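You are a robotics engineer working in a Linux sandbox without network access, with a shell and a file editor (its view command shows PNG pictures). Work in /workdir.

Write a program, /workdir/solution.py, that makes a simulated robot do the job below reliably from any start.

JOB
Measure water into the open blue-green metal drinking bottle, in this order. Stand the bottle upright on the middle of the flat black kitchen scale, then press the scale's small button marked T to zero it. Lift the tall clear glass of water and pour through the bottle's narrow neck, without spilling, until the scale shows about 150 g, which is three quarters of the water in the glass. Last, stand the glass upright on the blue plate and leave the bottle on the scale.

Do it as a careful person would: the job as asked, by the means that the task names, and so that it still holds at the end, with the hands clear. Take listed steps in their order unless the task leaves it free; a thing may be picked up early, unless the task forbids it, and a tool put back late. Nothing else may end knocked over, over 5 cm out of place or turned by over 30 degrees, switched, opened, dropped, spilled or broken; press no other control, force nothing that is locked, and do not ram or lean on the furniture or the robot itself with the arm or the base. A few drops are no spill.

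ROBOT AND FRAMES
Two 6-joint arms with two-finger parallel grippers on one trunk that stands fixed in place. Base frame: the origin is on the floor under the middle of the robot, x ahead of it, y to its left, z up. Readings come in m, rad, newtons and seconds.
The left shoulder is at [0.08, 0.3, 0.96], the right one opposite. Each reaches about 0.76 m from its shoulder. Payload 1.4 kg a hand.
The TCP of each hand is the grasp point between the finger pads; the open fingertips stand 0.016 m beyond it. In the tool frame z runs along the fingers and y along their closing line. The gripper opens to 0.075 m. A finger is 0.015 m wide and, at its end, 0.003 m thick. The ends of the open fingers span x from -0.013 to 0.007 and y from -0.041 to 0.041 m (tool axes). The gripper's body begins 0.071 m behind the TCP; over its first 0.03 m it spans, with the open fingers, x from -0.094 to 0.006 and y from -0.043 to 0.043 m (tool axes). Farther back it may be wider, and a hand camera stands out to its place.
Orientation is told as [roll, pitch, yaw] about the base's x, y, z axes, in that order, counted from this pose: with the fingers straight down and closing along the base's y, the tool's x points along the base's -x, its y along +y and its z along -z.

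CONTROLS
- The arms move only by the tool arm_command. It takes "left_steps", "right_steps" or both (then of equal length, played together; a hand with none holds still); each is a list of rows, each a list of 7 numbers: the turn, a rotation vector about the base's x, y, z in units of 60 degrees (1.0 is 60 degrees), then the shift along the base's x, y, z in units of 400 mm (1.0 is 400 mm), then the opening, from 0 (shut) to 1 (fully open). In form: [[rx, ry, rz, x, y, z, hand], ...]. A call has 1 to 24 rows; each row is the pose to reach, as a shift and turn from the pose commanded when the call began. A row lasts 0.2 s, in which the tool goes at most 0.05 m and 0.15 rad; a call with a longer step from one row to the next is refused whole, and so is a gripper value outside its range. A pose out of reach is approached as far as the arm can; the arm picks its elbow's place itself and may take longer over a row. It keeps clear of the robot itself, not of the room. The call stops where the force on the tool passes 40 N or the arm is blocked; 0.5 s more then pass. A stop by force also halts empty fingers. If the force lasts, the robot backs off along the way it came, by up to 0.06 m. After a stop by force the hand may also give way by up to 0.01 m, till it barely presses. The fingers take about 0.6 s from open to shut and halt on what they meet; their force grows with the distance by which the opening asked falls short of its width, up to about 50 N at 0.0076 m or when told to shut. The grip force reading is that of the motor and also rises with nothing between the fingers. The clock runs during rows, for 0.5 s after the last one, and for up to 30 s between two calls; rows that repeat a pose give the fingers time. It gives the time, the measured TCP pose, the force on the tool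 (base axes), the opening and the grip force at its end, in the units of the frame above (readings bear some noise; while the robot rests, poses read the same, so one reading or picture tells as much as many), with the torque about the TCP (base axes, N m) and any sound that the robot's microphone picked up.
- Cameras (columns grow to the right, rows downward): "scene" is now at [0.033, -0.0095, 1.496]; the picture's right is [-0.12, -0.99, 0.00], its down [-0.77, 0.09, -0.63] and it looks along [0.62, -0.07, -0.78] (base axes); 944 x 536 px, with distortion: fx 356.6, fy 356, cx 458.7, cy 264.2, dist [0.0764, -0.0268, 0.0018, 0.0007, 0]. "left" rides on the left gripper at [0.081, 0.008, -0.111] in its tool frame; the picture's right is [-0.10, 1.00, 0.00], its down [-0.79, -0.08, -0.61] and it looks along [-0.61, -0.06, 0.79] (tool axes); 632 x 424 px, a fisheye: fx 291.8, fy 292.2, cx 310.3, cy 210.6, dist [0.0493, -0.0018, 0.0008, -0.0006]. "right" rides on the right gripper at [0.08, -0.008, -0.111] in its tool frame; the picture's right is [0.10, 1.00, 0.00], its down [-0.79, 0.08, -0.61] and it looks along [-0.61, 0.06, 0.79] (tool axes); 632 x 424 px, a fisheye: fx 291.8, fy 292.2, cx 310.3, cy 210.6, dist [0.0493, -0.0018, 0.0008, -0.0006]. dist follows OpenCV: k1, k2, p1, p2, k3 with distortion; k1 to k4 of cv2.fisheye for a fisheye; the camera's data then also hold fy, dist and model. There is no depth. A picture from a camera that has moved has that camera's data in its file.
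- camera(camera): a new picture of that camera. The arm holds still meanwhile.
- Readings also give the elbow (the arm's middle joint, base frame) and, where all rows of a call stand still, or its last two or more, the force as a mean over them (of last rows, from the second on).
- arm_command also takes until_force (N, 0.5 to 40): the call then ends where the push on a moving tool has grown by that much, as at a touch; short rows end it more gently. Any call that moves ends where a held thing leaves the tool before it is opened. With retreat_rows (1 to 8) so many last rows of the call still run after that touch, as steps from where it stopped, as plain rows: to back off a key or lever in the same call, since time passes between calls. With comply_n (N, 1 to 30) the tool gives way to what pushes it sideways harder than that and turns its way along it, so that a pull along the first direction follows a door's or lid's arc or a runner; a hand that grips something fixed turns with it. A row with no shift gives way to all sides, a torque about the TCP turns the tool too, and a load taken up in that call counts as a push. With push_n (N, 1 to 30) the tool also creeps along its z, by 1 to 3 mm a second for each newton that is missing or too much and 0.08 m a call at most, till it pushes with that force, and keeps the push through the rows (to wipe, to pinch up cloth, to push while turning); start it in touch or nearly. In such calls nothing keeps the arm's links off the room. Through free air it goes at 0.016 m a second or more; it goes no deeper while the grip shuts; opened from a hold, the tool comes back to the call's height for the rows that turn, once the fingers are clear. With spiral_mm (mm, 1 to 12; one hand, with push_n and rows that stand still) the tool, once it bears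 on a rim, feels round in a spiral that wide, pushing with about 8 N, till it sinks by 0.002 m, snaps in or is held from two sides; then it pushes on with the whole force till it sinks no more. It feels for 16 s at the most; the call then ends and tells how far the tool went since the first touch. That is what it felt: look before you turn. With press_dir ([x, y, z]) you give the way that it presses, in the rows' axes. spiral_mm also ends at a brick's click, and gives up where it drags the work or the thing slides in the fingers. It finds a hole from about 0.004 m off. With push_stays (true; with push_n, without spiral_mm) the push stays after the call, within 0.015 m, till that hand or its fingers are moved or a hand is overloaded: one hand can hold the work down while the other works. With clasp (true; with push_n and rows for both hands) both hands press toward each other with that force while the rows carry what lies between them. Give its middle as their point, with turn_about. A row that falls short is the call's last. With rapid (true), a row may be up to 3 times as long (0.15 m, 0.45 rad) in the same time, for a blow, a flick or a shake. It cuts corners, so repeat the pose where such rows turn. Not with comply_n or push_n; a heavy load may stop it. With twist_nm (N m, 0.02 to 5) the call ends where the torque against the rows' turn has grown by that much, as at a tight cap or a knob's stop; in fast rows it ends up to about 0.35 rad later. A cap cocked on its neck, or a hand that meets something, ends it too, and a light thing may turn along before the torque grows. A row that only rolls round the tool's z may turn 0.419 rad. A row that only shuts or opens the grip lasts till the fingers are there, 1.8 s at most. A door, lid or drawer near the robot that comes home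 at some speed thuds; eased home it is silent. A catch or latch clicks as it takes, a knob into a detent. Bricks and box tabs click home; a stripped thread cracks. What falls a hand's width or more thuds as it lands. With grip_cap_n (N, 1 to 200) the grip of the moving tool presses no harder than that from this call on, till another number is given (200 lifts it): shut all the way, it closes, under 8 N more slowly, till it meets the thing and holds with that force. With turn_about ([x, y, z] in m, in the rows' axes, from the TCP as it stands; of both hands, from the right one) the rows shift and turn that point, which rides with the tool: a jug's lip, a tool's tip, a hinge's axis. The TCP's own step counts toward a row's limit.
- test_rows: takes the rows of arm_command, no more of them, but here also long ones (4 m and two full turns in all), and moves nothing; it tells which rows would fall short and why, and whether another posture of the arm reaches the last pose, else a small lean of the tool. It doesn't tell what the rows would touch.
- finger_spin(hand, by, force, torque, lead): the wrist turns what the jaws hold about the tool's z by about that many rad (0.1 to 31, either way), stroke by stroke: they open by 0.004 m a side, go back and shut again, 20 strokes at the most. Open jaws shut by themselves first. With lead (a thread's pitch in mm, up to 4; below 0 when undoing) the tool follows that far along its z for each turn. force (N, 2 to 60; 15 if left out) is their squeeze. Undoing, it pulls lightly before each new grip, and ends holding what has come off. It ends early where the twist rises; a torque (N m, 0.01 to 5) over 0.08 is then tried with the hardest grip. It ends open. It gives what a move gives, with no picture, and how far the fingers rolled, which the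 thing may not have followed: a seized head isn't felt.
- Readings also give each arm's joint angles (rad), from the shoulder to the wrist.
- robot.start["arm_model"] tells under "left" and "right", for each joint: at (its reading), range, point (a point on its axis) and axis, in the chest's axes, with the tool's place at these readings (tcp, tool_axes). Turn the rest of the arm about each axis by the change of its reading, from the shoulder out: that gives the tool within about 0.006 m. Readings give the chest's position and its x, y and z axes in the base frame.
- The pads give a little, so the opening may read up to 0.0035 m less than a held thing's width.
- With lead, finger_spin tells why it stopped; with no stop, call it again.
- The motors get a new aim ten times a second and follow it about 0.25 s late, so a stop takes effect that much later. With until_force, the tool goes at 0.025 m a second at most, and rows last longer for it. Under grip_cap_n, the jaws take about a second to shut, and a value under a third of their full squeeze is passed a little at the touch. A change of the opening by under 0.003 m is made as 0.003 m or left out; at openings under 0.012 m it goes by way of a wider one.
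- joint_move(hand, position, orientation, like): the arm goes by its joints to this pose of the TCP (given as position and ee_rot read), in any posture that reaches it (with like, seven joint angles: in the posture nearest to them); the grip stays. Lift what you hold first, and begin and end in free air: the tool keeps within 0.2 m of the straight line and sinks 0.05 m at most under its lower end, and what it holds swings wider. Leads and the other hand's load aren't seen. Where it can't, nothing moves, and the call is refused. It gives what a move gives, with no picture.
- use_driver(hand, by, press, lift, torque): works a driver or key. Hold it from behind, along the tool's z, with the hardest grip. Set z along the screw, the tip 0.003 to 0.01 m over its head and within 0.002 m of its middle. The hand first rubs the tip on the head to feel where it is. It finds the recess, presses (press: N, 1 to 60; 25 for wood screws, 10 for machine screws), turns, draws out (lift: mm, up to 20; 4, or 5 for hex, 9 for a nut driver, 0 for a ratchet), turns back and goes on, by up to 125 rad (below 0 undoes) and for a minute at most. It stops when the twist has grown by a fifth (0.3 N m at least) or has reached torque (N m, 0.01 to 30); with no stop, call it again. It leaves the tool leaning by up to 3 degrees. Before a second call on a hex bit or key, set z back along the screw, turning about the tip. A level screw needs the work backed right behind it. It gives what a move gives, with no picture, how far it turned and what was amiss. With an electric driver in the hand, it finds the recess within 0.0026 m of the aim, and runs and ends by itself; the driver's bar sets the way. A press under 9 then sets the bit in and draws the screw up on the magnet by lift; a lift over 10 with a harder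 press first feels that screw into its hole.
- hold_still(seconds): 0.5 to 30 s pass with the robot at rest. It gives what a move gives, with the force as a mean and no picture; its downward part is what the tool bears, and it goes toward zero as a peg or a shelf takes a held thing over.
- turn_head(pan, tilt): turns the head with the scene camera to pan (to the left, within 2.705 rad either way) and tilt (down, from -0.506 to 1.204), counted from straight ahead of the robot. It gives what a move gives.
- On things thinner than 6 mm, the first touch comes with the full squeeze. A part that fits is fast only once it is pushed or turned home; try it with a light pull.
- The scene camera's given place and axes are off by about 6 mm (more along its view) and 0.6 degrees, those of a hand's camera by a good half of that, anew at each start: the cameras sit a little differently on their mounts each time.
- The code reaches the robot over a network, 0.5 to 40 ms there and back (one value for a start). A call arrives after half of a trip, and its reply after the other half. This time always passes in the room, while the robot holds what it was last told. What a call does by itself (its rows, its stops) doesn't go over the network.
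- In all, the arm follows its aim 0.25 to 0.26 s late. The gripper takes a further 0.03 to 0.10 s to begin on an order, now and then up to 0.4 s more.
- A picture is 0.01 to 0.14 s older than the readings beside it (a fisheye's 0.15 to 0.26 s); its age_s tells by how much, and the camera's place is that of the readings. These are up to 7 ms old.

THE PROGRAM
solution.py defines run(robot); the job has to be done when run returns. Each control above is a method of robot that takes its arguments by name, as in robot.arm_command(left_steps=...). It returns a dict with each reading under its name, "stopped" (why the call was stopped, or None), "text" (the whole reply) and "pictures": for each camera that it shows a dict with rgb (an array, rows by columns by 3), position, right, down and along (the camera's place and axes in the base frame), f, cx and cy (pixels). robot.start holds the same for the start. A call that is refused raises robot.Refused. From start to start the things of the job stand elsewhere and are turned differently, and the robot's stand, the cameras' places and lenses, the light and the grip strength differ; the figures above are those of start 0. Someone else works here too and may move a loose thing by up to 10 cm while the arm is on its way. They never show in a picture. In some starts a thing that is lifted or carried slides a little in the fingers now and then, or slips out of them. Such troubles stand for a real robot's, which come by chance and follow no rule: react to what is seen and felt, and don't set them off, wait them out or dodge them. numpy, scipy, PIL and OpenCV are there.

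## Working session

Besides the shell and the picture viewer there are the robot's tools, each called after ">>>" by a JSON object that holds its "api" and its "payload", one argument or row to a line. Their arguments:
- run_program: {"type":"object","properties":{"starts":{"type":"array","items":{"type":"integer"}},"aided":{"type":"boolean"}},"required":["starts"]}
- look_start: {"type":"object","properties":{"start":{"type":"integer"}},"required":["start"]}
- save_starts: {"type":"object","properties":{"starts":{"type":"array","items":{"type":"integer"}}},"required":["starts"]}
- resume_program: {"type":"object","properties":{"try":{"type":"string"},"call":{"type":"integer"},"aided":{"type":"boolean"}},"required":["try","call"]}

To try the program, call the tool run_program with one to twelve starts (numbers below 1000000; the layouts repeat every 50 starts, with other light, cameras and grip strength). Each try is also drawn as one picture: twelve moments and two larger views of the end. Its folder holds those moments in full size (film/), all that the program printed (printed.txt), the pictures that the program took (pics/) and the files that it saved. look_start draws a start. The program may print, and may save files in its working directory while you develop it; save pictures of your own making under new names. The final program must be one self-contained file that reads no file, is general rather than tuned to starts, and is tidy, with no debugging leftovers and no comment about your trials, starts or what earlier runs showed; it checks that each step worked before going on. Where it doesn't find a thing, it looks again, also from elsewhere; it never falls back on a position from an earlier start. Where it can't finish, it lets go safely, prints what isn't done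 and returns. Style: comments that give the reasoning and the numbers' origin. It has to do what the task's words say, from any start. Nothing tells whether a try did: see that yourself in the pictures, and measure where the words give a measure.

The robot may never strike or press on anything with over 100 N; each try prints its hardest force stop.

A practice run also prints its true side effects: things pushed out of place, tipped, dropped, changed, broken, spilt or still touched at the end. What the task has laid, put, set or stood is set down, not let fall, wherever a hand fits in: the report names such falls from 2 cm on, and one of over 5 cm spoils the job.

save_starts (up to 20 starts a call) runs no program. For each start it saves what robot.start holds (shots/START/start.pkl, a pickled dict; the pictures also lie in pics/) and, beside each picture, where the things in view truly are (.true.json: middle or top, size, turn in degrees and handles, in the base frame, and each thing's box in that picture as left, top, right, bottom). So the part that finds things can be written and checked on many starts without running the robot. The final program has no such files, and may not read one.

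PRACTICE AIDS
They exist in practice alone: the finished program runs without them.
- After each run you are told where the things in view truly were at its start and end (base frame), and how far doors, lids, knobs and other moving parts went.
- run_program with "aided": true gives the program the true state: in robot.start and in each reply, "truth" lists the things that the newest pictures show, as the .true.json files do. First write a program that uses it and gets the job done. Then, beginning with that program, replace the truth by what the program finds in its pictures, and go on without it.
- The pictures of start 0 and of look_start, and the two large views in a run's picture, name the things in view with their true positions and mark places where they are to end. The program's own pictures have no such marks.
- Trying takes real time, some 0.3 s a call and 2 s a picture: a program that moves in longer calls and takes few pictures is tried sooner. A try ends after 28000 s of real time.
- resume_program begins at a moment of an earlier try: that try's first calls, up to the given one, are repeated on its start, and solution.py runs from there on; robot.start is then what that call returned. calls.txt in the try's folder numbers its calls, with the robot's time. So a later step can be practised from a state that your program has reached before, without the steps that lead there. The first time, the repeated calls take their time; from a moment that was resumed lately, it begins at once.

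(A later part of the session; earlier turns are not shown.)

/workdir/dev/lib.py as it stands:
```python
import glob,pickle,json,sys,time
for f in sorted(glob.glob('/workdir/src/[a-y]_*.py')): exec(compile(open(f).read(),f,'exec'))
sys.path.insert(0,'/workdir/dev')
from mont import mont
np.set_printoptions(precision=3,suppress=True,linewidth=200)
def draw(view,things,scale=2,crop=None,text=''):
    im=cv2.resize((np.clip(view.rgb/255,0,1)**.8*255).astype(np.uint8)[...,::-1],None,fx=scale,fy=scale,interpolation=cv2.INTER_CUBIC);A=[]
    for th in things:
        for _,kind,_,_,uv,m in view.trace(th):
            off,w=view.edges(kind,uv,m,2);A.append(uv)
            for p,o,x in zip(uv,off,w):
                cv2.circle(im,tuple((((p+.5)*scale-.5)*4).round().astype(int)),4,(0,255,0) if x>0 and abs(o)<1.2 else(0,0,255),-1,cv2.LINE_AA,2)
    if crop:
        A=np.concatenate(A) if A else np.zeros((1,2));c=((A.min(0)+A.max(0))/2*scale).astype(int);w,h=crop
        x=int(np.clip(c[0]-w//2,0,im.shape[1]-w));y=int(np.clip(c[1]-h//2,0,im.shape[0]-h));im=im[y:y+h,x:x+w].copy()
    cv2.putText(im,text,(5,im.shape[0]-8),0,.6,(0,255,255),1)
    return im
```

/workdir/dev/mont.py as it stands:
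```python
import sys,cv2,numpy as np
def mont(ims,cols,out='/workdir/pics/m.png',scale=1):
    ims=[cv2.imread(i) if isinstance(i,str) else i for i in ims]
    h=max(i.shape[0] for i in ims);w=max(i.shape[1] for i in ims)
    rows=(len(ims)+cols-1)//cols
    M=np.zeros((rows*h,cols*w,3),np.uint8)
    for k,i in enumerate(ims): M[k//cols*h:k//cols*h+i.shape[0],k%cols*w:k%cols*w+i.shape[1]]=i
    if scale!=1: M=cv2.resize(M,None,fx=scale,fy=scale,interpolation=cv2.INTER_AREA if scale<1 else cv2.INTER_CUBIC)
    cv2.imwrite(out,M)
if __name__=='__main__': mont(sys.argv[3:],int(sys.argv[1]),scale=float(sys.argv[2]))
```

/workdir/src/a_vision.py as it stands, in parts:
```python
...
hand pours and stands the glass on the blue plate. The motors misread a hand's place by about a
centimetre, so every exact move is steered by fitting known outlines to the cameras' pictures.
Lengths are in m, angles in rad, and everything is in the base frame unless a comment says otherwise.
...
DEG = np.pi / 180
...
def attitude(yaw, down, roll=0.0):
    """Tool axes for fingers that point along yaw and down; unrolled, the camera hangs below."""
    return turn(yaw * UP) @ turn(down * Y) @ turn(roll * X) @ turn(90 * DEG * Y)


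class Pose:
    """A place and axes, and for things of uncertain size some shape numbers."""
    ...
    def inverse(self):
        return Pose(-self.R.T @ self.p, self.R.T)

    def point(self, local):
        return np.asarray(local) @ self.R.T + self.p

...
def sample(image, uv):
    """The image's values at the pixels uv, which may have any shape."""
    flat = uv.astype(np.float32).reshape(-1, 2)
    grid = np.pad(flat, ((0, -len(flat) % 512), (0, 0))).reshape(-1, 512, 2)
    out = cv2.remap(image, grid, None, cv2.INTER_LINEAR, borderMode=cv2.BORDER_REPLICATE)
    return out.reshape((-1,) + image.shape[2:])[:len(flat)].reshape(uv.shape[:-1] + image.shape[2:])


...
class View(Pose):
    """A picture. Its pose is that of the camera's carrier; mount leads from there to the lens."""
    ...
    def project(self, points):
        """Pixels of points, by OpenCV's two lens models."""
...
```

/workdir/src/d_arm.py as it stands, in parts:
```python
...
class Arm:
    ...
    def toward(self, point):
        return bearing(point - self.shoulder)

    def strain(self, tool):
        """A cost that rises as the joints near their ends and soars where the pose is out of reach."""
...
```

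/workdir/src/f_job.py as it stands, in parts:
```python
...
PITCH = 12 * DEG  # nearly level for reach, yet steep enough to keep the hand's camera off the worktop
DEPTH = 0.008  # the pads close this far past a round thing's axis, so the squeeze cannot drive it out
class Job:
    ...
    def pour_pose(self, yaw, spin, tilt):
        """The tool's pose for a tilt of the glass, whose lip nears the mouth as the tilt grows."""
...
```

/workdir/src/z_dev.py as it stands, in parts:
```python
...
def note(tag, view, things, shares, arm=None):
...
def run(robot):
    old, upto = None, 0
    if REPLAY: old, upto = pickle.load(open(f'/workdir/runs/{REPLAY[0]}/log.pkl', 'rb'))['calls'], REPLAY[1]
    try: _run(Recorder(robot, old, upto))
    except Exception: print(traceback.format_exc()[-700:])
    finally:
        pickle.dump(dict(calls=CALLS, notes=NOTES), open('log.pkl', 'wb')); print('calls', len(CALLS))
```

```bash
cd /workdir; head -c 7000 runs/008_start1/printed.txt; cat > dev/show.py <<'EOF'
import sys;sys.path.insert(0,'/workdir/dev')
from lib import *
import os
def rundir(n): return glob.glob(f'/workdir/runs/{int(n):03d}_*')[0]
def load(n): return pickle.load(open(rundir(n)+'/log.pkl','rb'))
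def pic(L,k):
    p=L['calls'][k][2]['pictures'][L['calls'][k][1]['camera']];return {**p,'rgb':cv2.imdecode(p['rgb'],1)}
def noted(L,i):
    n=L['notes'][i];v=View(pic(L,n['call']),Pose(*n['carrier']),Pose(*n['mount']));T=[]
    for c,p,R,s in n['things']: t=globals()[c](p,R);t.shape=s;T.append(t)
    return v,T
if __name__=='__main__':
    cols,scale=int(sys.argv[1]),float(sys.argv[2]);o=[];cache={}
    for a in sys.argv[3:]:   # run:note[r]
        r,i=a.split(':');L=cache.setdefault(r,None) or load(r);cache[r]=L;raw=i.endswith('r');i=int(i.rstrip('r'))
        v,T=noted(L,i);tx=f"{a} {L['notes'][i]['tag']}"
        if v.fisheye: o.append(draw(v,[] if raw else T,1,None,tx))
        else:
            im=draw(v,[] if raw else T,2);c=(v.project(np.mean([t.p for t in T],0)+[0,0,.06])*2).astype(int)
            x=int(np.clip(c[0]-316,0,im.shape[1]-632));y=int(np.clip(c[1]-212,0,im.shape[0]-424));im=im[y:y+424,x:x+632].copy();cv2.putText(im,tx,(5,415),0,.6,(0,255,255),1);o.append(im)
    mont(o,cols,scale=scale)
EOF
python3 dev/show.py 3 0.85 8:36r 8:37r 8:35r 8:48r 8:49r 8:47r 8:66r 8:67r 8:65r
```

```text
left mount 0.97 [-3.8  1.9  2.2] [-0.1 -0.2  0.1]
right mount 0.97 [ 0.6  2.3 -2.4] [ 0.2 -0.1 -0.1]
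0 c12 survey [0.88, 0.82, 0.86, 0.94] bo[3.4 1.5 0.5] gl[4.8 2.3 0. ] bl[5.7 1.7 0. ]
pick bottle yaw off 0 cost 0.06
1 c16 sight [0.97] err[-3. 8.3 4.9][-3.9 -2.7 0.2] bo[3.4 1.5 0.5]
2 c20 sight [0.95] err[-1.9 4.8 6.5][-3.7 -2.6 -0.2] bo[3.4 1.5 0.5]
3 c24 sight [0.89] err[-2.9 3.3 7.9][-3.5 -2.6 -0.3] bo[3.4 1.5 0.5]
4 c27 sight [0.66] err[-3.7 2.4 7.3][-3.2 -2.8 -0.7] bo[3.4 1.5 0.5]
5 c30 sight [0.65] err[-6.3 4.5 9.6][-4.8 -3. -1.5] bo[3.4 1.5 0.5]
6 c36 hold [0.68] err[-6.3 4.5 9.6][-4.8 -3. -1.5] bo[ 0.1 2.2 -0.5]t1.3/1
7 c41 hold [0.7] err[-6.3 4.5 9.6][-4.8 -3. -1.5] bo[1. 2.6 0.1]t1.8/1
8 c47 hold [0.77] err[-6.3 4.5 9.6][-4.8 -3. -1.5] bo[0.3 3. 1.2]t1.3/1
9 c48 there [0.75, 0.37] sc[4.8 2.3 0. ]
10 c48 over [0.47] err[-6.3 4.5 9.6][-4.8 -3. -1.5] bo[-0.6 2.4 3.7]t0.3/1
  down 24.2 [-10.9   7.9  -4.7]  down 18.3 [-4.8  2.6 -0.1]  down 12.5 [ 6.8 -3.7  1. ]  down 4.2 [-7.2  4.3 -2.2]  down 2.7 [ 8.6 -5.6  1.1]  down 1.9 [ 0.8 -0.6  0.6]  down 1.9 [-2.1  0.6 -0.4]  down 1.9 [ 6.4 -3.6  1.6]11 c57 down [] err[-6.3 4.5 9.6][-4.8 -3. -1.5] bo[2.9 2.2 1.2]t1.2/1
12 c62 there [0.77, 0.24] bo[3.9 1.9 0.5]
press [ 0. 45.  0.] 0.19
13 c68 sight [0.77, 0.6] err[-4.5 -2.4 5.5][-2.3 -1.1 1.2] sc[4.8 2.3 0. ] bo[1.4 3.1 0.5]
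14 c73 sight [0.78, 0.7] err[-2. -1.9 5.9][-2.4 -1.1 1.5] sc[4.8 2.3 0. ] bo[0.2 3.3 0.5]
15 c78 sight [0.67, 0.57] err[-1.7 -2.1 6. ][-2.7 -1. 1.6] sc[4.8 2.3 0. ] bo[6.2 3.1 0.5]
  down 16.1  down 12.2  down 8.1  down 2.4  down 1.7  down 1.0  down -0.316 c87 sight [0.44, 0.44] err[-1.7 -2.1 6. ][-2.7 -1. 1.6] sc[4.8 2.3 0. ] bo[6.4 4.3 0.5]
watch [-0.1  0.   0.2] 0.00042295809942783735
17 c94 sight [0.56, 0.92] err[-6.9 -0.9 2.5][-3. -3. 0.2] sc[4.8 2.3 0. ] bo[ 4.9 -2.3 0.5]
18 c95 there [0.81, 0.3] gl[4.9 2.3 0. ]
pick glass yaw off 0 cost 0.24
19 c98 sight [0.88, 0.9] err[ 0.4 1.2 10.1][-4.6 -2.9 0.3] gl[4.9 2.3 0. ] bo[10. 1.2 0.5]
20 c102 sight [0.9, 0.87] err[-1.9 2.9 9.4][-4.6 -3.2 1.3] gl[4.9 2.3 0. ] bo[6.1 2. 0.5]
21 c106 sight [0.74, 0.87] err[-4. 0.9 9.9][-4.5 -2.9 1. ] gl[4.9 2.3 0. ] bo[4.8 2.1 0.5]
22 c109 sight [0.56, 0.88] err[-4. 1.2 9.9][-4.4 -2.9 1.1] gl[4.9 2.3 0. ] bo[4.4 2. 0.5]
23 c112 sight [0.6, 0.94] err[-2.7 0.2 10.4][-4.5 -2.7 1. ] gl[4.9 2.3 0. ] bo[6. 2.1 0.5]
24 c115 hold [0.75] err[-2.7 0.2 10.4][-4.5 -2.7 1. ] gl[7.4 3.2 0.7]t2.2/0
25 c122 hold [0.71] err[-2.7 0.2 10.4][-4.5 -2.7 1. ] gl[6.8 1.9 2.3]t3.2/2
pour [0. 0.] 0.03516859014586486
26 c127 tilt15 [0.9, 0.25] err[-2.5 1.6 9.8][-4.8 -3.2 0.9] bo[3.9 1.9 0.5] sc[4.4 2.3 0. ]
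27 c129 sight [0.55, 0.94] err[-6.9 0.6 1.5][-3.5 -3.3 0.1] sc[4.8 2.3 0. ] bo[ 5.2 -2.4 0.5]
28 c130 scene [] err[-2.5 1.6 9.8][-4.8 -3.2 0.9] gl[3.5 0.5 1.1]t14.1/14
29 c134 tilt30 [0.81, 0.59] err[-2.6 2.1 11.6][-5. -2.8 1. ] bo[3.9 1.9 0.5] sc[5.2 1.5 0. ]
30 c136 sight [0.58, 0.98] err[-6.9 0.7 1.3][-3.6 -3.3 0.1] sc[4.8 2.3 0. ] bo[ 5.4 -2.5 0.5]
31 c137 scene [] err[-2.6 2.1 11.6][-5. -2.8 1. ] gl[3.4 1.2 0.1]t30.1/30
32 c141 tilt45 [0.78, 0.59] err[-1.7 2.5 10.6][-4.7 -2.1 1.2] bo[3.9 1.9 0.5] sc[4. 1.6 0. ]
33 c143 sight [0.55, 0.92] err[-8.1 -0.2 -0.6][-4.1 -3.9 0.6] sc[4.8 2.3 0. ] bo[ 6.2 -3.3 0.5]
34 c144 scene [] err[-1.7 2.5 10.6][-4.7 -2.1 1.2] gl[3.2 0.8 1.2]t45.4/45
35 c149 tilt55 [0.88, 0.55] err[-1.4 3.5 11. ][-4.6 -1.8 1.3] bo[3.9 1.9 0.5] sc[4.6 2.5 0. ]
36 c151 sight [0.55, 0.92] err[-9.4 -1.7 -1. ][-4. -4.2 1.3] sc[4.8 2.3 0. ] bo[ 6.6 -3.3 0.5]
37 c152 scene [] err[-1.4 3.5 11. ][-4.6 -1.8 1.3] gl[ 4.2 1.3 -0.7]t55.5/56
38 c156 tilt60 [0.82, 0.58] err[-1.5 3.8 11. ][-4.6 -1.7 1.4] bo[3.9 1.9 0.5] sc[4.8 2.5 0. ]
39 c158 sight [0.59, 0.72] err[-9. -2. -3.2][-4.2 -4.6 1.5] sc[4.8 2.3 0. ] bo[ 6.5 -2.5 0.5]
40 c159 scene [] err[-1.5 3.8 11. ][-4.6 -1.7 1.4] gl[ 4.5 1.4 -0.4]t60.2/60
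41 c162 tilt63 [0.92, 0.59] err[-1.6 4.3 12.6][-4.7 -1.6 1.3] bo[3.9 1.9 0.5] sc[4.9 2.9 0. ]
42 c164 sight [0.58, 0.87] err[-9.7 -0.4 -2.9][-4.6 -4.8 1.4] sc[4.8 2.3 0. ] bo[ 7.2 -3. 0.5]
43 c165 scene [] err[-1.6 4.3 12.6][-4.7 -1.6 1.3] gl[ 4.2 1.5 -0.2]t62.8/63
44 c168 tilt66 [0.87, 0.64] err[-1.5 4.2 12.1][-4.8 -1.7 1.2] bo[3.9 1.9 0.5] sc[5. 2.3 0. ]
45 c170 sight [0.58, 0.81] err[-9.7 -0.2 -3.1][-4.7 -4.9 1.4] sc[4.8 2.3 0. ] bo[ 7.4 -3. 0.5]
46 c171 scene [] err[-1.5 4.2 12.1][-4.8 -1.7 1.2] gl[3.7 2.7 1.2]t66.0/66
47 c174 tilt69 [0.9, 0.65] err[-1.9 4.4 11.7][-4.7 -1.8 1.1] bo[3.9 1.9 0.5] sc[4.8 2.2 0. ]
48 c176 sight [0.59, 0.83] err[-10. -0.1 -3.4][-4.8 -4.9 1.5] sc[4.8 2.3 0. ] bo[ 7.5 -2.8 0.5]
49 c177 scene [] err[-1.9 4.4 11.7][-4.7 -1.8 1.1] gl[ 4.4 2.6 -0.1]t69.3/69
50 c180 tilt72 [0.9, 0.65] err[-2.1 4.8 11.4][-4.7 -1.7 1.1] bo[3.9 1.9 0.5] sc[4.7 2.1 0. ]
51 c182 sight [0.59, 0.87] err[-9.9 -0.3 -3.6][-4.8 -5. 1.5] sc[4.8 2.3 0. ] bo[ 7.5 -2.8 0.5]
52 c183 scene [] err[-2.1 4.8 11.4][-4.7 -1.7 1.1] gl[4.4 2.1 0.3]t71.9/72
53 c188 tilt75 [0.88, 0.65] err[-2. 4.8 11.6][-4.6 -1.8 1.1] bo[3.9 1.9 0.5] sc[4.8 2.3 0. ]
54 c190 sight [0.57, 0.84] err[-9.8 0.1 -3.5][-4.9 -4.9 1.5] sc[4.8 2.3 0. ] bo[ 7.3 -2.7 0.5]
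55 c191 scene [] err[-2. 4.8 11.6][-4.6 -1.8 1.1] gl[ 4. 2.3 -0.5]t75.4/76
56 c194 tilt77 [0.8, 0.66] err[-2.2 4.8 12. ][-4.6 -1.8 1. ] bo[3.9 1.9 0.5] sc[4.7 2.2 0. ]
57 c196 sight [0.57, 0.91] err[-10. -0.9 -2.9][-4.5 -4.9 1.5] sc[4.8 2.3 0. ] bo[ 7.5 -3.4 0.5]
58 c197 scene [] err[-2.2 4.8 12. ][-4.6 -1.8 1. ] gl[ 4.4 2.8 -0.7]t76.7/77
59 c200 tilt79 [0.81, 0.66] err[-2.2 4.9 12. ][-4.7 -1.7 1. ] bo[3.9 1.9 0.5] sc[4.9 2.3 0. ]
60 c202 sight [0.59, 0.83] err[-9.5 -1.2 -3.6][-4.5 -4.8 1.6] sc[4.8 2.3 0. ] bo[ 7.1 -2.9 0.5]
61 c203 scene [] err[-2.2 4.9 12. ][-4.7 -1.7 1. ] gl[ 3.6 2.1 -1.1]t78.8/79
62 c207 tilt80 [0.68, 0.66] err[-2.2 5.2 12.4][-4.7 -1.7 0.9] bo[3.9 1.9 0.5] sc[4.8 2.2 0. ]
63 c209 sight [0.6, 0.72] err[-11.8 -1.7 -2.7][-4.2 -5.5 1.6] sc[4.8 2.3 0. ] bo[ 8.4 -3.9 0.5]
64 c210 scene [] err[-2.2 5.2 12.4][-4.7 -1.7 0.9] gl[ 4.3 2.1 -1.7]t80.5/81
65 c212 tilt81 [0.76, 0.63] err[-2.2 5.4 12.6][-4.8 -1.6 0.8] bo[3.9 1.9 0.5] sc[4.9 2.4 0. ]
66 c214 sight [0.59, 0.72] err[-12. -2.2 -2.6][-4. -5.6 1.6] sc[4.8 2.3 0. ] bo[ 8.4 -4.1 0.5]
67 c215 scene [] err[-2.2 5.4 12.6][-4.8 -1.6 0.8] gl[ 4.3 2.1 -1.7]t80.5/81
68 c226 sight [0.56, 0.92] err[-7.3 0.7 0.2][-3.9 -3.7 0.5] sc[4.8 2.3 0. ] bo[ 5.6 -3. 0.5]
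69 c233 hold [0.23] err[-2.2 5.4 12.6][-4.8 -1.6 0.8] gl[8. 6.3 4.2]t1.0/1
70 c234 there [0.5, 0.15] bl[5.9 1.7 0. ]
71 c234 over [0.2] err[-2.2 5.4 12.6][-4.8 -1.6 0.8] gl[10.2 6.8 11.1]t0.5/1
  down 29.5 [-5.8 -0.3 -2.7]  down 26.6 [-5.3  0.7 -2.7]  down 21.4 [ 3.3  1.3 -0.5]  down 16.0 [ 0.3  0.4 -1.6]  down 8.9 [ 6.7  2.2 -0.4]  down 4.2 [-6.3 -1.3 -1.7]  down 5.1 [ 2.4  0.7 -0.8]  down 4.6 [-1.6  0.  -2.1]  down 4.4 [-2.2  0.2 -1.3]  down 4.5 [-2.2 -0.2 -0.7]72 c245 down [] err[-2.2 5.4 12.6][-4.8 -1.6 0.8] gl[4.6 5.5 3.3]t1.3/2
calls 252
```

View /workdir/pics/m.png

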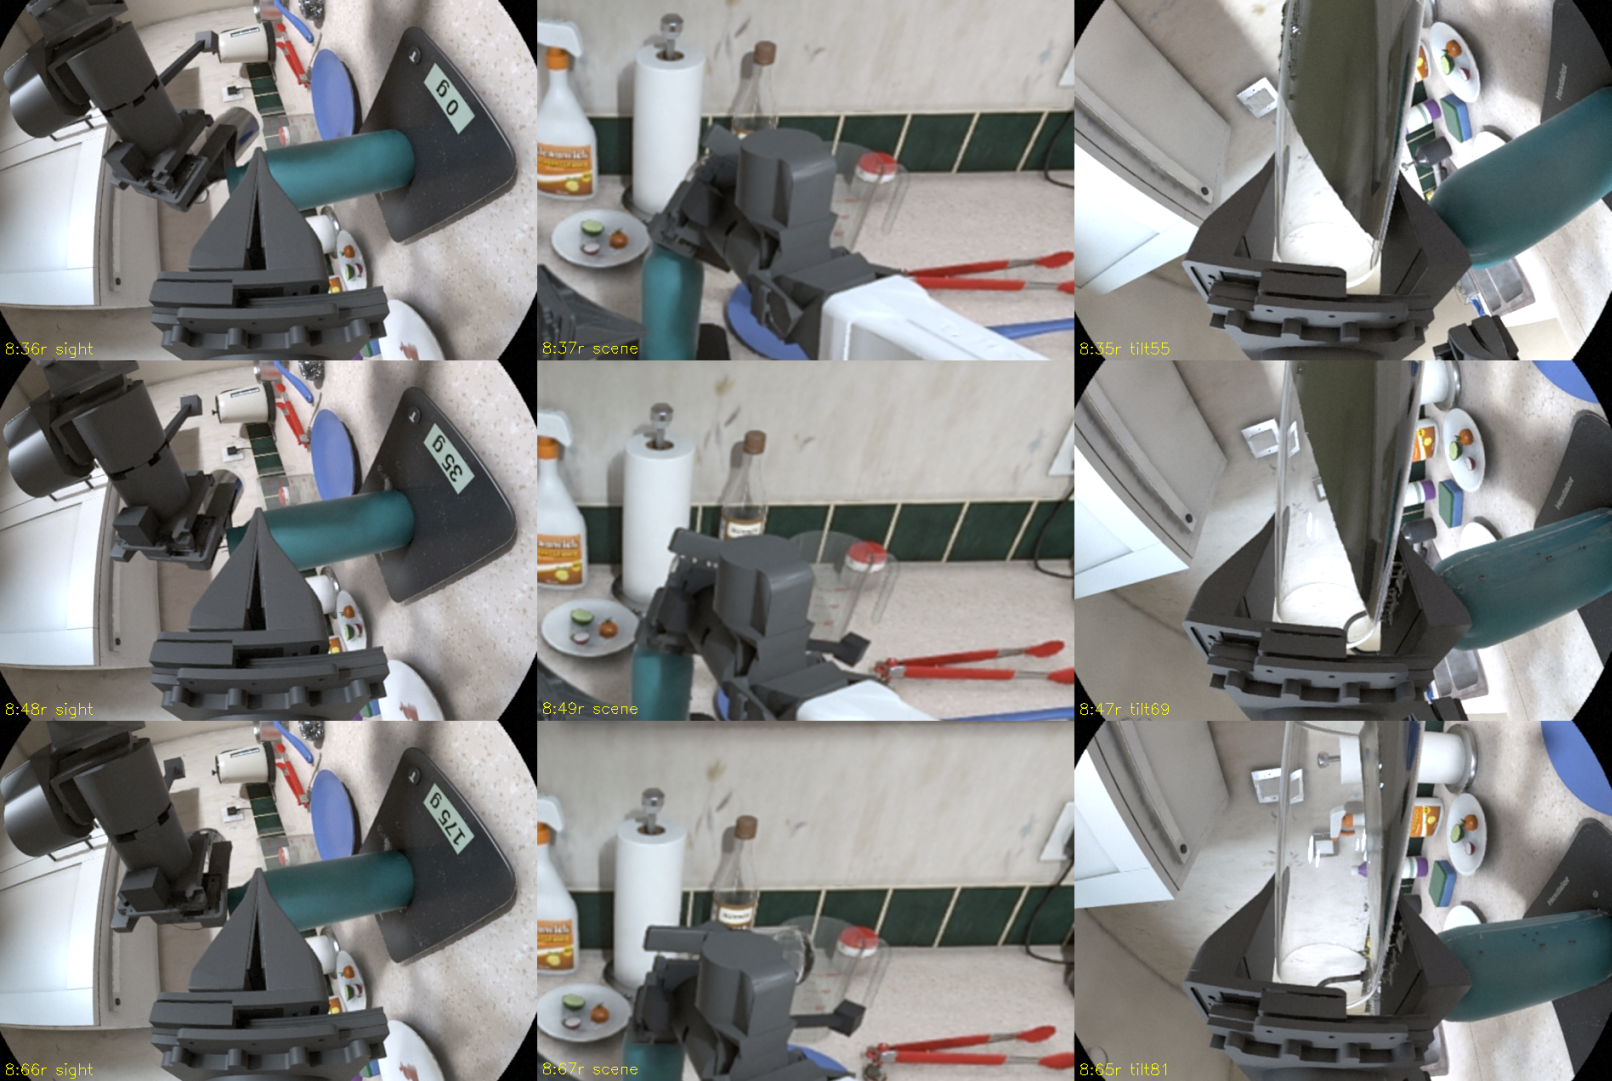

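```bash
cd /workdir; cat > /tmp/a.py <<'EOF'
import sys;sys.path.insert(0,'dev')
from show import *
L=load(8);o=[]
for i in (38,41,44,47,53,65):
    v,T=noted(L,i);im=draw(v,[],1)[130:380,330:632];im=cv2.resize(im,None,fx=1.75,fy=1.75,interpolation=cv2.INTER_CUBIC);cv2.putText(im,L['notes'][i]['tag'],(5,20),0,.6,(0,0,255),1);o.append(im)
mont(o,3,'pics/a.png');o=[]
for i in (36,39,42,45,48,51,54,57,60,63,66,68):
    v,T=noted(L,i);gy,gx=np.meshgrid(np.arange(36,-36,-1/4)/1000,np.arange(16,-16,-1/4)/1000)
    im=sample(v.rgb,v.project(T[0].point(T[0].display+np.stack([gx,gy,0*gx],-1))));im=np.clip(im,0,255).astype(np.uint8)[...,::-1].copy();cv2.putText(im,L['notes'][i-1]['tag'],(5,12),0,.4,(0,255,255),1);o.append(im)
mont(o,6,'pics/b.png',0.9)
mont(['pics/a.png'],1);a=cv2.imread('pics/a.png');b=cv2.imread('pics/b.png');b=cv2.resize(b,(a.shape[1],b.shape[0]));cv2.imwrite('pics/m.png',np.vstack([a,b]))
EOF
python3 /tmp/a.py; python3 - <<'EOF'
import pickle
L=pickle.load(open('/workdir/runs/008_start1/log.pkl','rb'))
print(L['calls'][172][2]['text'][:1500]); print([t for t in L['calls'][176][2]['truth'] if t['name'] in('tall glass','drinking bottle','kitchen scale')])
EOF
```

```text
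clock: 165.3
left_position: [0.4944, -0.0046, 1.0889]
left_ee_rot: [-1.379, 0.014, 0.435]
left_contact_force: [1.9, -0.7, -0.5]
left_moment: [0.04, 0.03, 0.02]
left_opening: 0.0
left_grip_force: 39.2
left_joint angles: [0.326, 0.365, 0.0, 1.712, -0.232, 0.778, 1.386]
left_elbow: [0.1681, 0.2628, 1.2069]
right_position: [0.6453, -0.1118, 1.1411]
right_ee_rot: [-1.441, -0.428, 1.739]
right_contact_force: [-6.1, -3.5, -5.8]
right_moment: [0.29, 0.02, 0.05]
right_opening: 0.061
right_grip_force: 50.8
right_joint angles: [0.429, 0.445, 0.0, 1.407, -0.162, 1.777, -1.115]
right_elbow: [0.1822, -0.2437, 1.1981]
right joints allow a turn about the tool's z of: [3.142, -0.873]
chest position: [-0.0, -0.0001, 0.9599]
chest axes: [[1.0, 0.0, -0.0001], [0.0, 1.0, 0.0], [0.0001, 0.0, 1.0]]
head pan, tilt: [-0.002, 0.798]
[{'name': 'drinking bottle', 'centre': [0.6, -0.053, 1.025], 'size': [0.068, 0.067, 0.195], 'yaw': -71.0, 'tilt': 0, 'foot_top_z': [0.928, 1.123]}, {'name': 'tall glass', 'centre': [0.638, -0.135, 1.145], 'size': [0.064, 0.062, 0.15], 'yaw': -158.0, 'tilt': 69, 'foot_top_z': [1.087, 1.203]}, {'name': 'kitchen scale', 'centre': [0.58, -0.05, 0.919], 'size': [0.17, 0.22, 0.018], 'yaw': -90.0, 'tilt': 0, 'foot_top_z': [0.91, 0.928]}]
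```

View /workdir/pics/m.png

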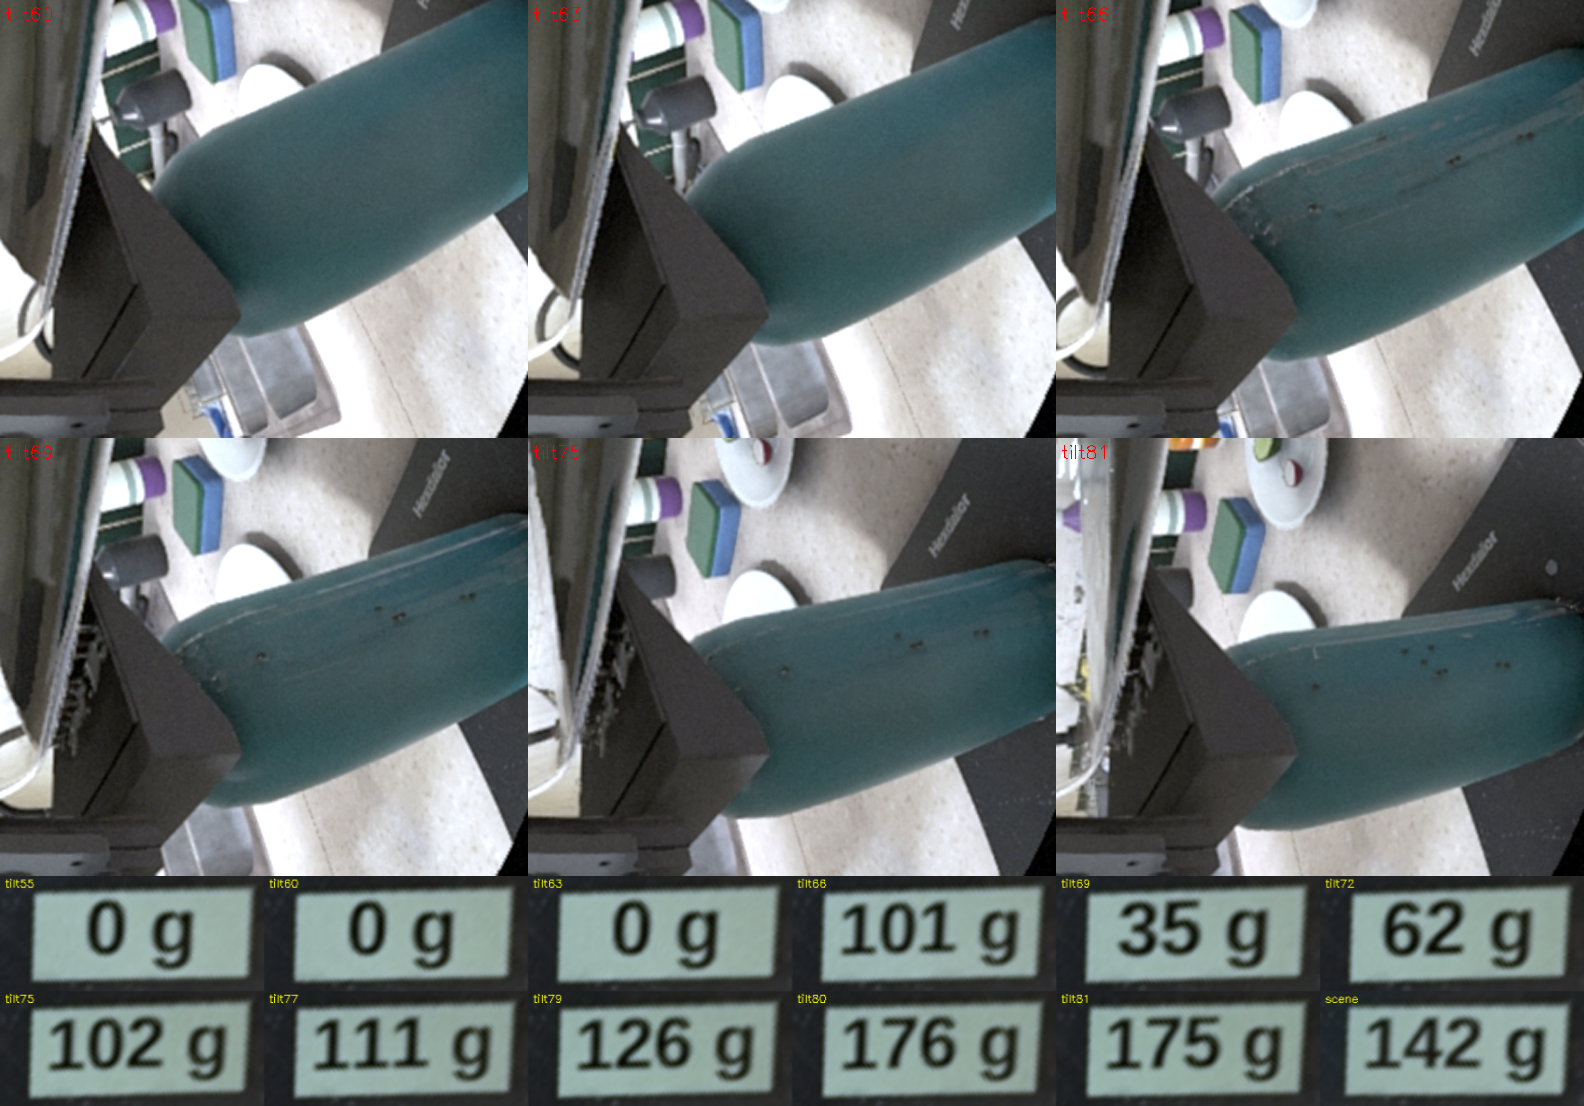

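View /workdir/runs/008_start1/film.png

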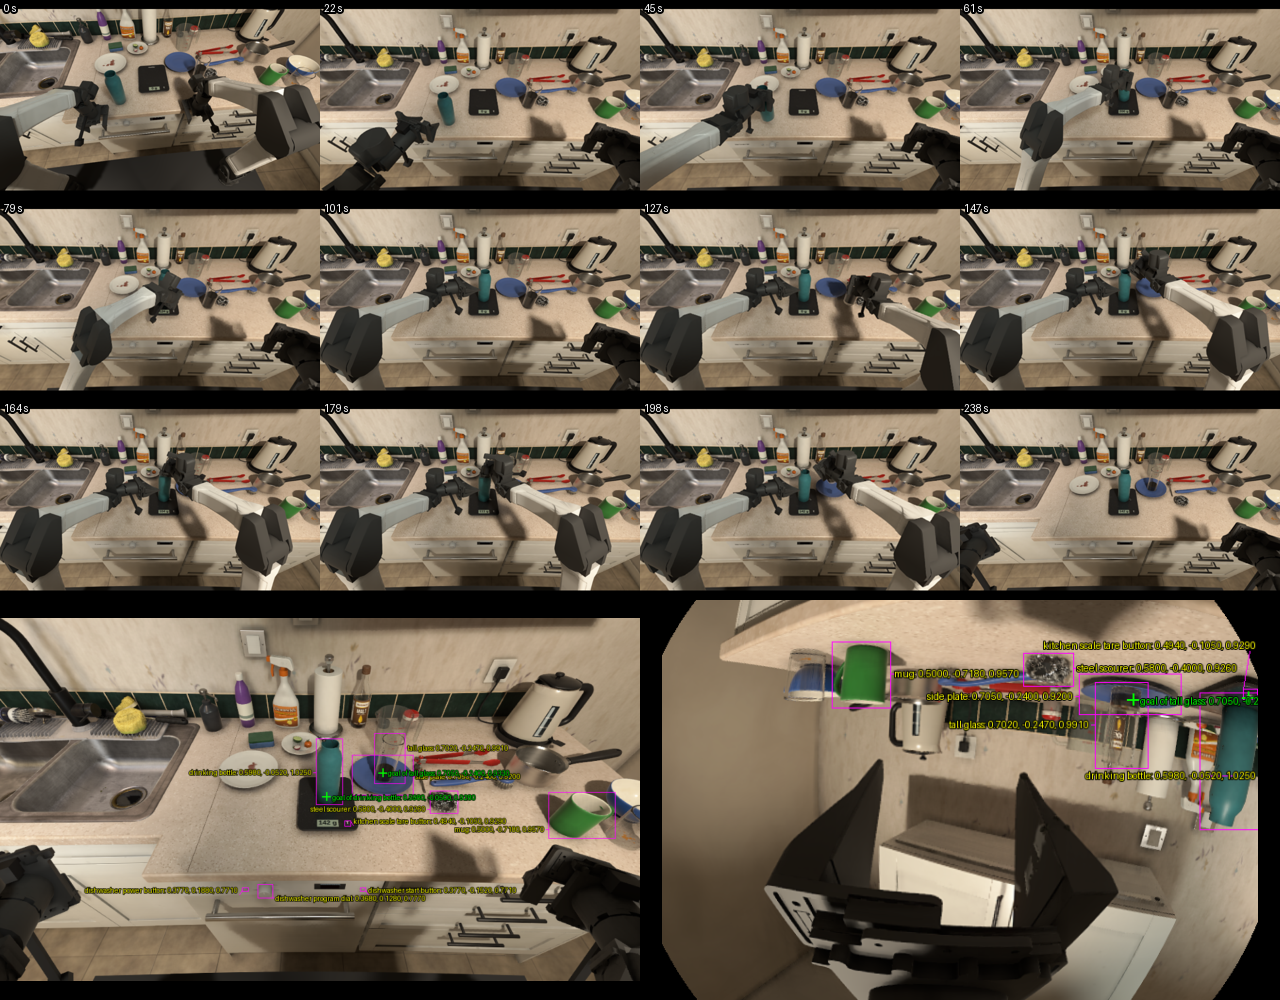

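```bash
cd /workdir; ls runs/008_start1/film; sed -n '160,175p' runs/008_start1/calls.txt | cut -c1-200; ls -la --time-style=full-iso runs/008_start1/pics | sed -n '4p;$p'
```

```text
00_0s.png
01_22s.png
02_45s.png
03_61s.png
04_79s.png
05_101s.png
06_127s.png
07_147s.png
08_164s.png
09_179s.png
10_198s.png
11_238s.png
160 158.5 s arm_command
161 159.6 s hold_still
162 159.6 s camera
163 160.6 s hold_still
164 160.6 s camera
165 160.7 s camera
166 161.9 s arm_command
167 162.9 s hold_still
168 162.9 s camera
169 164.0 s hold_still
170 164.0 s camera
171 164.1 s camera
172 165.3 s arm_command
173 166.3 s hold_still
174 166.3 s camera
175 167.4 s hold_still
-rw-r--r-- 1 agent agent    277 1970-01-01 00:00:00.000000000 +0000 000_left.json
-rw-r--r-- 1 agent agent 633114 1970-01-01 00:00:00.000000000 +0000 267_scene.png
```

```bash
cd /workdir; cat > /tmp/a.py <<'EOF'
import sys;sys.path.insert(0,'dev')
from lib import *
class Rb: pass
r=Rb();r.start=pickle.load(open(f'shots/0/start.pkl','rb'));j=Job(r)
j.right.hold=Pose([DEPTH,0,.097],attitude(0,PITCH)).inverse()
for B in ((.698,.05),(.69,.045),(.698,-.05),(.598,.05),(.548,-.05)):
  j.bottle.p=np.r_[B,.928];st=j.right.toward(j.bottle.p);print(B)
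  for spin in (0,20,30,40,50,60):
    print(' ',spin,[ '/'.join(f'{j.right.strain(j.pour_pose(st+y*DEG,spin*DEG,t*DEG)):.1f}' for t in(56,70,82)) for y in (-10,0,10,20,30,40,50)])
EOF
python3 /tmp/a.py | tr -d "',"
```

```text
(0.698 0.05)
  0 [12.7/9.0/10.3 9.5/7.3/6.4 10.5/8.5/7.6 12.9/9.9/11.1 16.7/13.2/14.1 21.6/17.8/18.3 27.5/23.7/23.5]
  20 [27.8/31.7/5.9 6.2/3.4/2.7 5.3/3.1/1.9 5.2/3.4/3.8 37.9/5.9/16.4 13.9/12.8/9.8 18.4/14.7/14.8]
  30 [12.1/7.5/10.9 8.3/27.5/6.2 4.5/5.1/4.9 4.4/5.4/5.3 9.7/8.6/59.5 12.7/9.2/10.4 16.3/13.4/15.4]
  40 [14.3/13.3/15.2 10.4/9.9/12.6 7.2/7.4/8.1 6.0/44.7/8.4 7.7/8.0/13.2 11.3/10.5/12.7 14.1/13.9/17.0]
  50 [21.9/23.5/22.7 16.7/16.2/19.5 13.0/13.3/17.8 10.7/11.9/17.5 9.8/11.9/18.4 10.1/13.4/20.5 11.7/15.9/23.7]
  60 [34.0/32.6/29.0 25.2/27.9/28.3 20.3/21.3/25.9 16.7/22.2/24.9 14.5/16.9/25.0 13.5/17.6/26.1 13.7/18.9/28.2]
(0.69 0.045)
  0 [11.5/5.8/6.3 7.6/6.0/4.8 7.7/5.5/5.3 10.5/7.3/7.8 14.2/14.7/11.5 19.2/14.7/15.7 25.0/20.7/20.9]
  20 [3.9/2.9/1.5 2.0/0.9/0.7 1.4/0.8/0.7 2.4/1.0/0.9 4.2/3.6/3.4 11.2/9.9/6.5 15.8/12.1/12.1]
  30 [43.1/31.7/5.5 3.3/2.5/1.8 1.8/1.0/1.0 1.7/1.3/1.7 3.1/3.7/5.0 7.7/6.8/56.5 14.3/10.7/12.6]
  40 [11.6/10.2/12.5 38.5/10.2/10.6 4.6/5.6/5.3 4.8/5.5/9.2 3.6/5.0/7.0 5.3/9.6/10.6 12.8/11.2/14.1]
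  50 [18.6/20.8/20.2 14.0/16.9/16.8 10.3/11.2/15.1 7.9/9.8/14.7 10.8/9.0/15.6 11.7/10.4/17.8 8.9/13.0/21.0]
  60 [31.4/30.1/26.5 22.5/25.2/25.4 17.6/21.7/23.5 14.0/19.4/22.2 11.8/18.2/22.3 10.8/14.5/23.4 11.0/15.7/25.5]
(0.698 -0.05)
  0 [0.6/0.4/0.3 0.5/0.3/0.2 0.6/0.3/0.2 1.3/0.6/0.4 7.4/1.9/0.7 10.2/10.4/3.5 16.5/15.3/12.9]
  20 [0.2/0.1/0.0 0.1/0.0/0.0 0.0/0.1/0.0 0.1/0.1/0.0 0.2/0.1/0.1 0.6/0.4/0.4 3.2/2.5/2.5]
  30 [0.4/0.3/0.2 0.1/0.1/0.1 0.1/0.0/0.0 0.1/0.0/0.0 0.1/0.1/0.1 0.3/0.3/0.5 0.8/1.0/3.1]
  40 [1.7/0.9/0.8 0.5/0.4/0.4 0.2/0.2/0.2 0.1/0.2/0.3 0.1/0.2/0.4 0.2/0.5/0.9 0.6/1.0/6.4]
  50 [12.6/11.5/16.5 5.2/4.6/3.9 0.8/1.1/2.4 0.5/0.7/1.8 0.4/0.7/2.7 0.4/0.9/6.1 0.6/3.7/11.4]
  60 [22.5/18.8/17.0 15.8/16.3/13.7 11.4/12.4/11.4 5.1/9.9/13.6 1.6/7.2/12.8 0.9/8.2/13.8 0.9/9.8/15.9]
(0.598 0.05)
  0 [0.0/0.0/0.0 0.0/0.1/0.0 0.0/0.0/0.0 0.0/0.0/0.0 0.1/0.0/0.0 0.7/0.2/0.0 6.2/1.0/0.4]
  20 [0.0/0.0/0.0 0.0/0.0/0.0 0.0/0.0/0.0 0.0/0.0/0.0 0.0/0.0/0.1 0.0/0.0/0.0 0.0/0.0/0.0]
  30 [0.1/0.0/0.0 0.0/0.0/0.0 0.0/0.0/0.0 0.0/0.0/0.0 0.0/0.0/0.0 0.0/0.0/0.0 0.0/0.0/0.0]
  40 [0.0/0.0/0.1 0.0/0.0/0.0 0.0/0.0/0.0 0.0/0.0/0.0 0.0/0.0/0.0 0.0/0.0/0.0 0.0/0.0/0.0]
  50 [0.4/0.4/0.5 0.0/0.1/0.4 0.0/0.1/0.3 0.0/0.1/0.2 0.0/0.0/0.2 0.0/0.0/0.2 0.0/0.0/0.3]
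  60 [8.5/7.5/4.0 0.9/1.0/1.1 0.2/0.5/0.9 0.0/0.3/0.7 0.0/0.2/0.6 0.0/0.1/0.7 0.0/0.2/0.9]
(0.548 -0.05)
  0 [0.0/0.0/0.0 0.0/0.0/0.0 0.0/0.0/0.0 0.0/0.0/0.0 0.0/0.0/0.0 0.0/0.0/0.0 0.0/0.0/0.0]
  20 [0.0/0.0/0.0 0.0/0.0/0.0 0.0/0.0/0.0 0.0/0.0/0.0 0.0/0.0/0.0 0.0/0.0/0.0 0.0/0.0/0.0]
  30 [0.1/0.0/0.2 0.0/0.0/0.1 0.0/0.0/0.0 0.0/0.0/0.0 0.0/0.0/0.0 0.0/0.0/0.1 0.0/0.0/0.2]
  40 [0.2/0.8/5.2 0.0/0.5/0.9 0.0/0.3/0.8 0.0/0.2/0.7 0.0/0.2/0.7 0.0/0.2/0.8 0.0/0.3/1.0]
  50 [8.5/21.6/29.3 0.8/12.8/23.3 0.4/6.4/19.2 0.2/2.1/16.8 0.2/0.9/16.1 0.1/0.9/16.9 0.1/1.0/19.3]
  60 [31.6/43.2/51.3 18.3/34.3/45.4 7.5/26.9/40.8 0.9/21.4/37.6 0.7/17.5/35.7 0.5/15.3/35.2 0.4/14.7/35.9]
```

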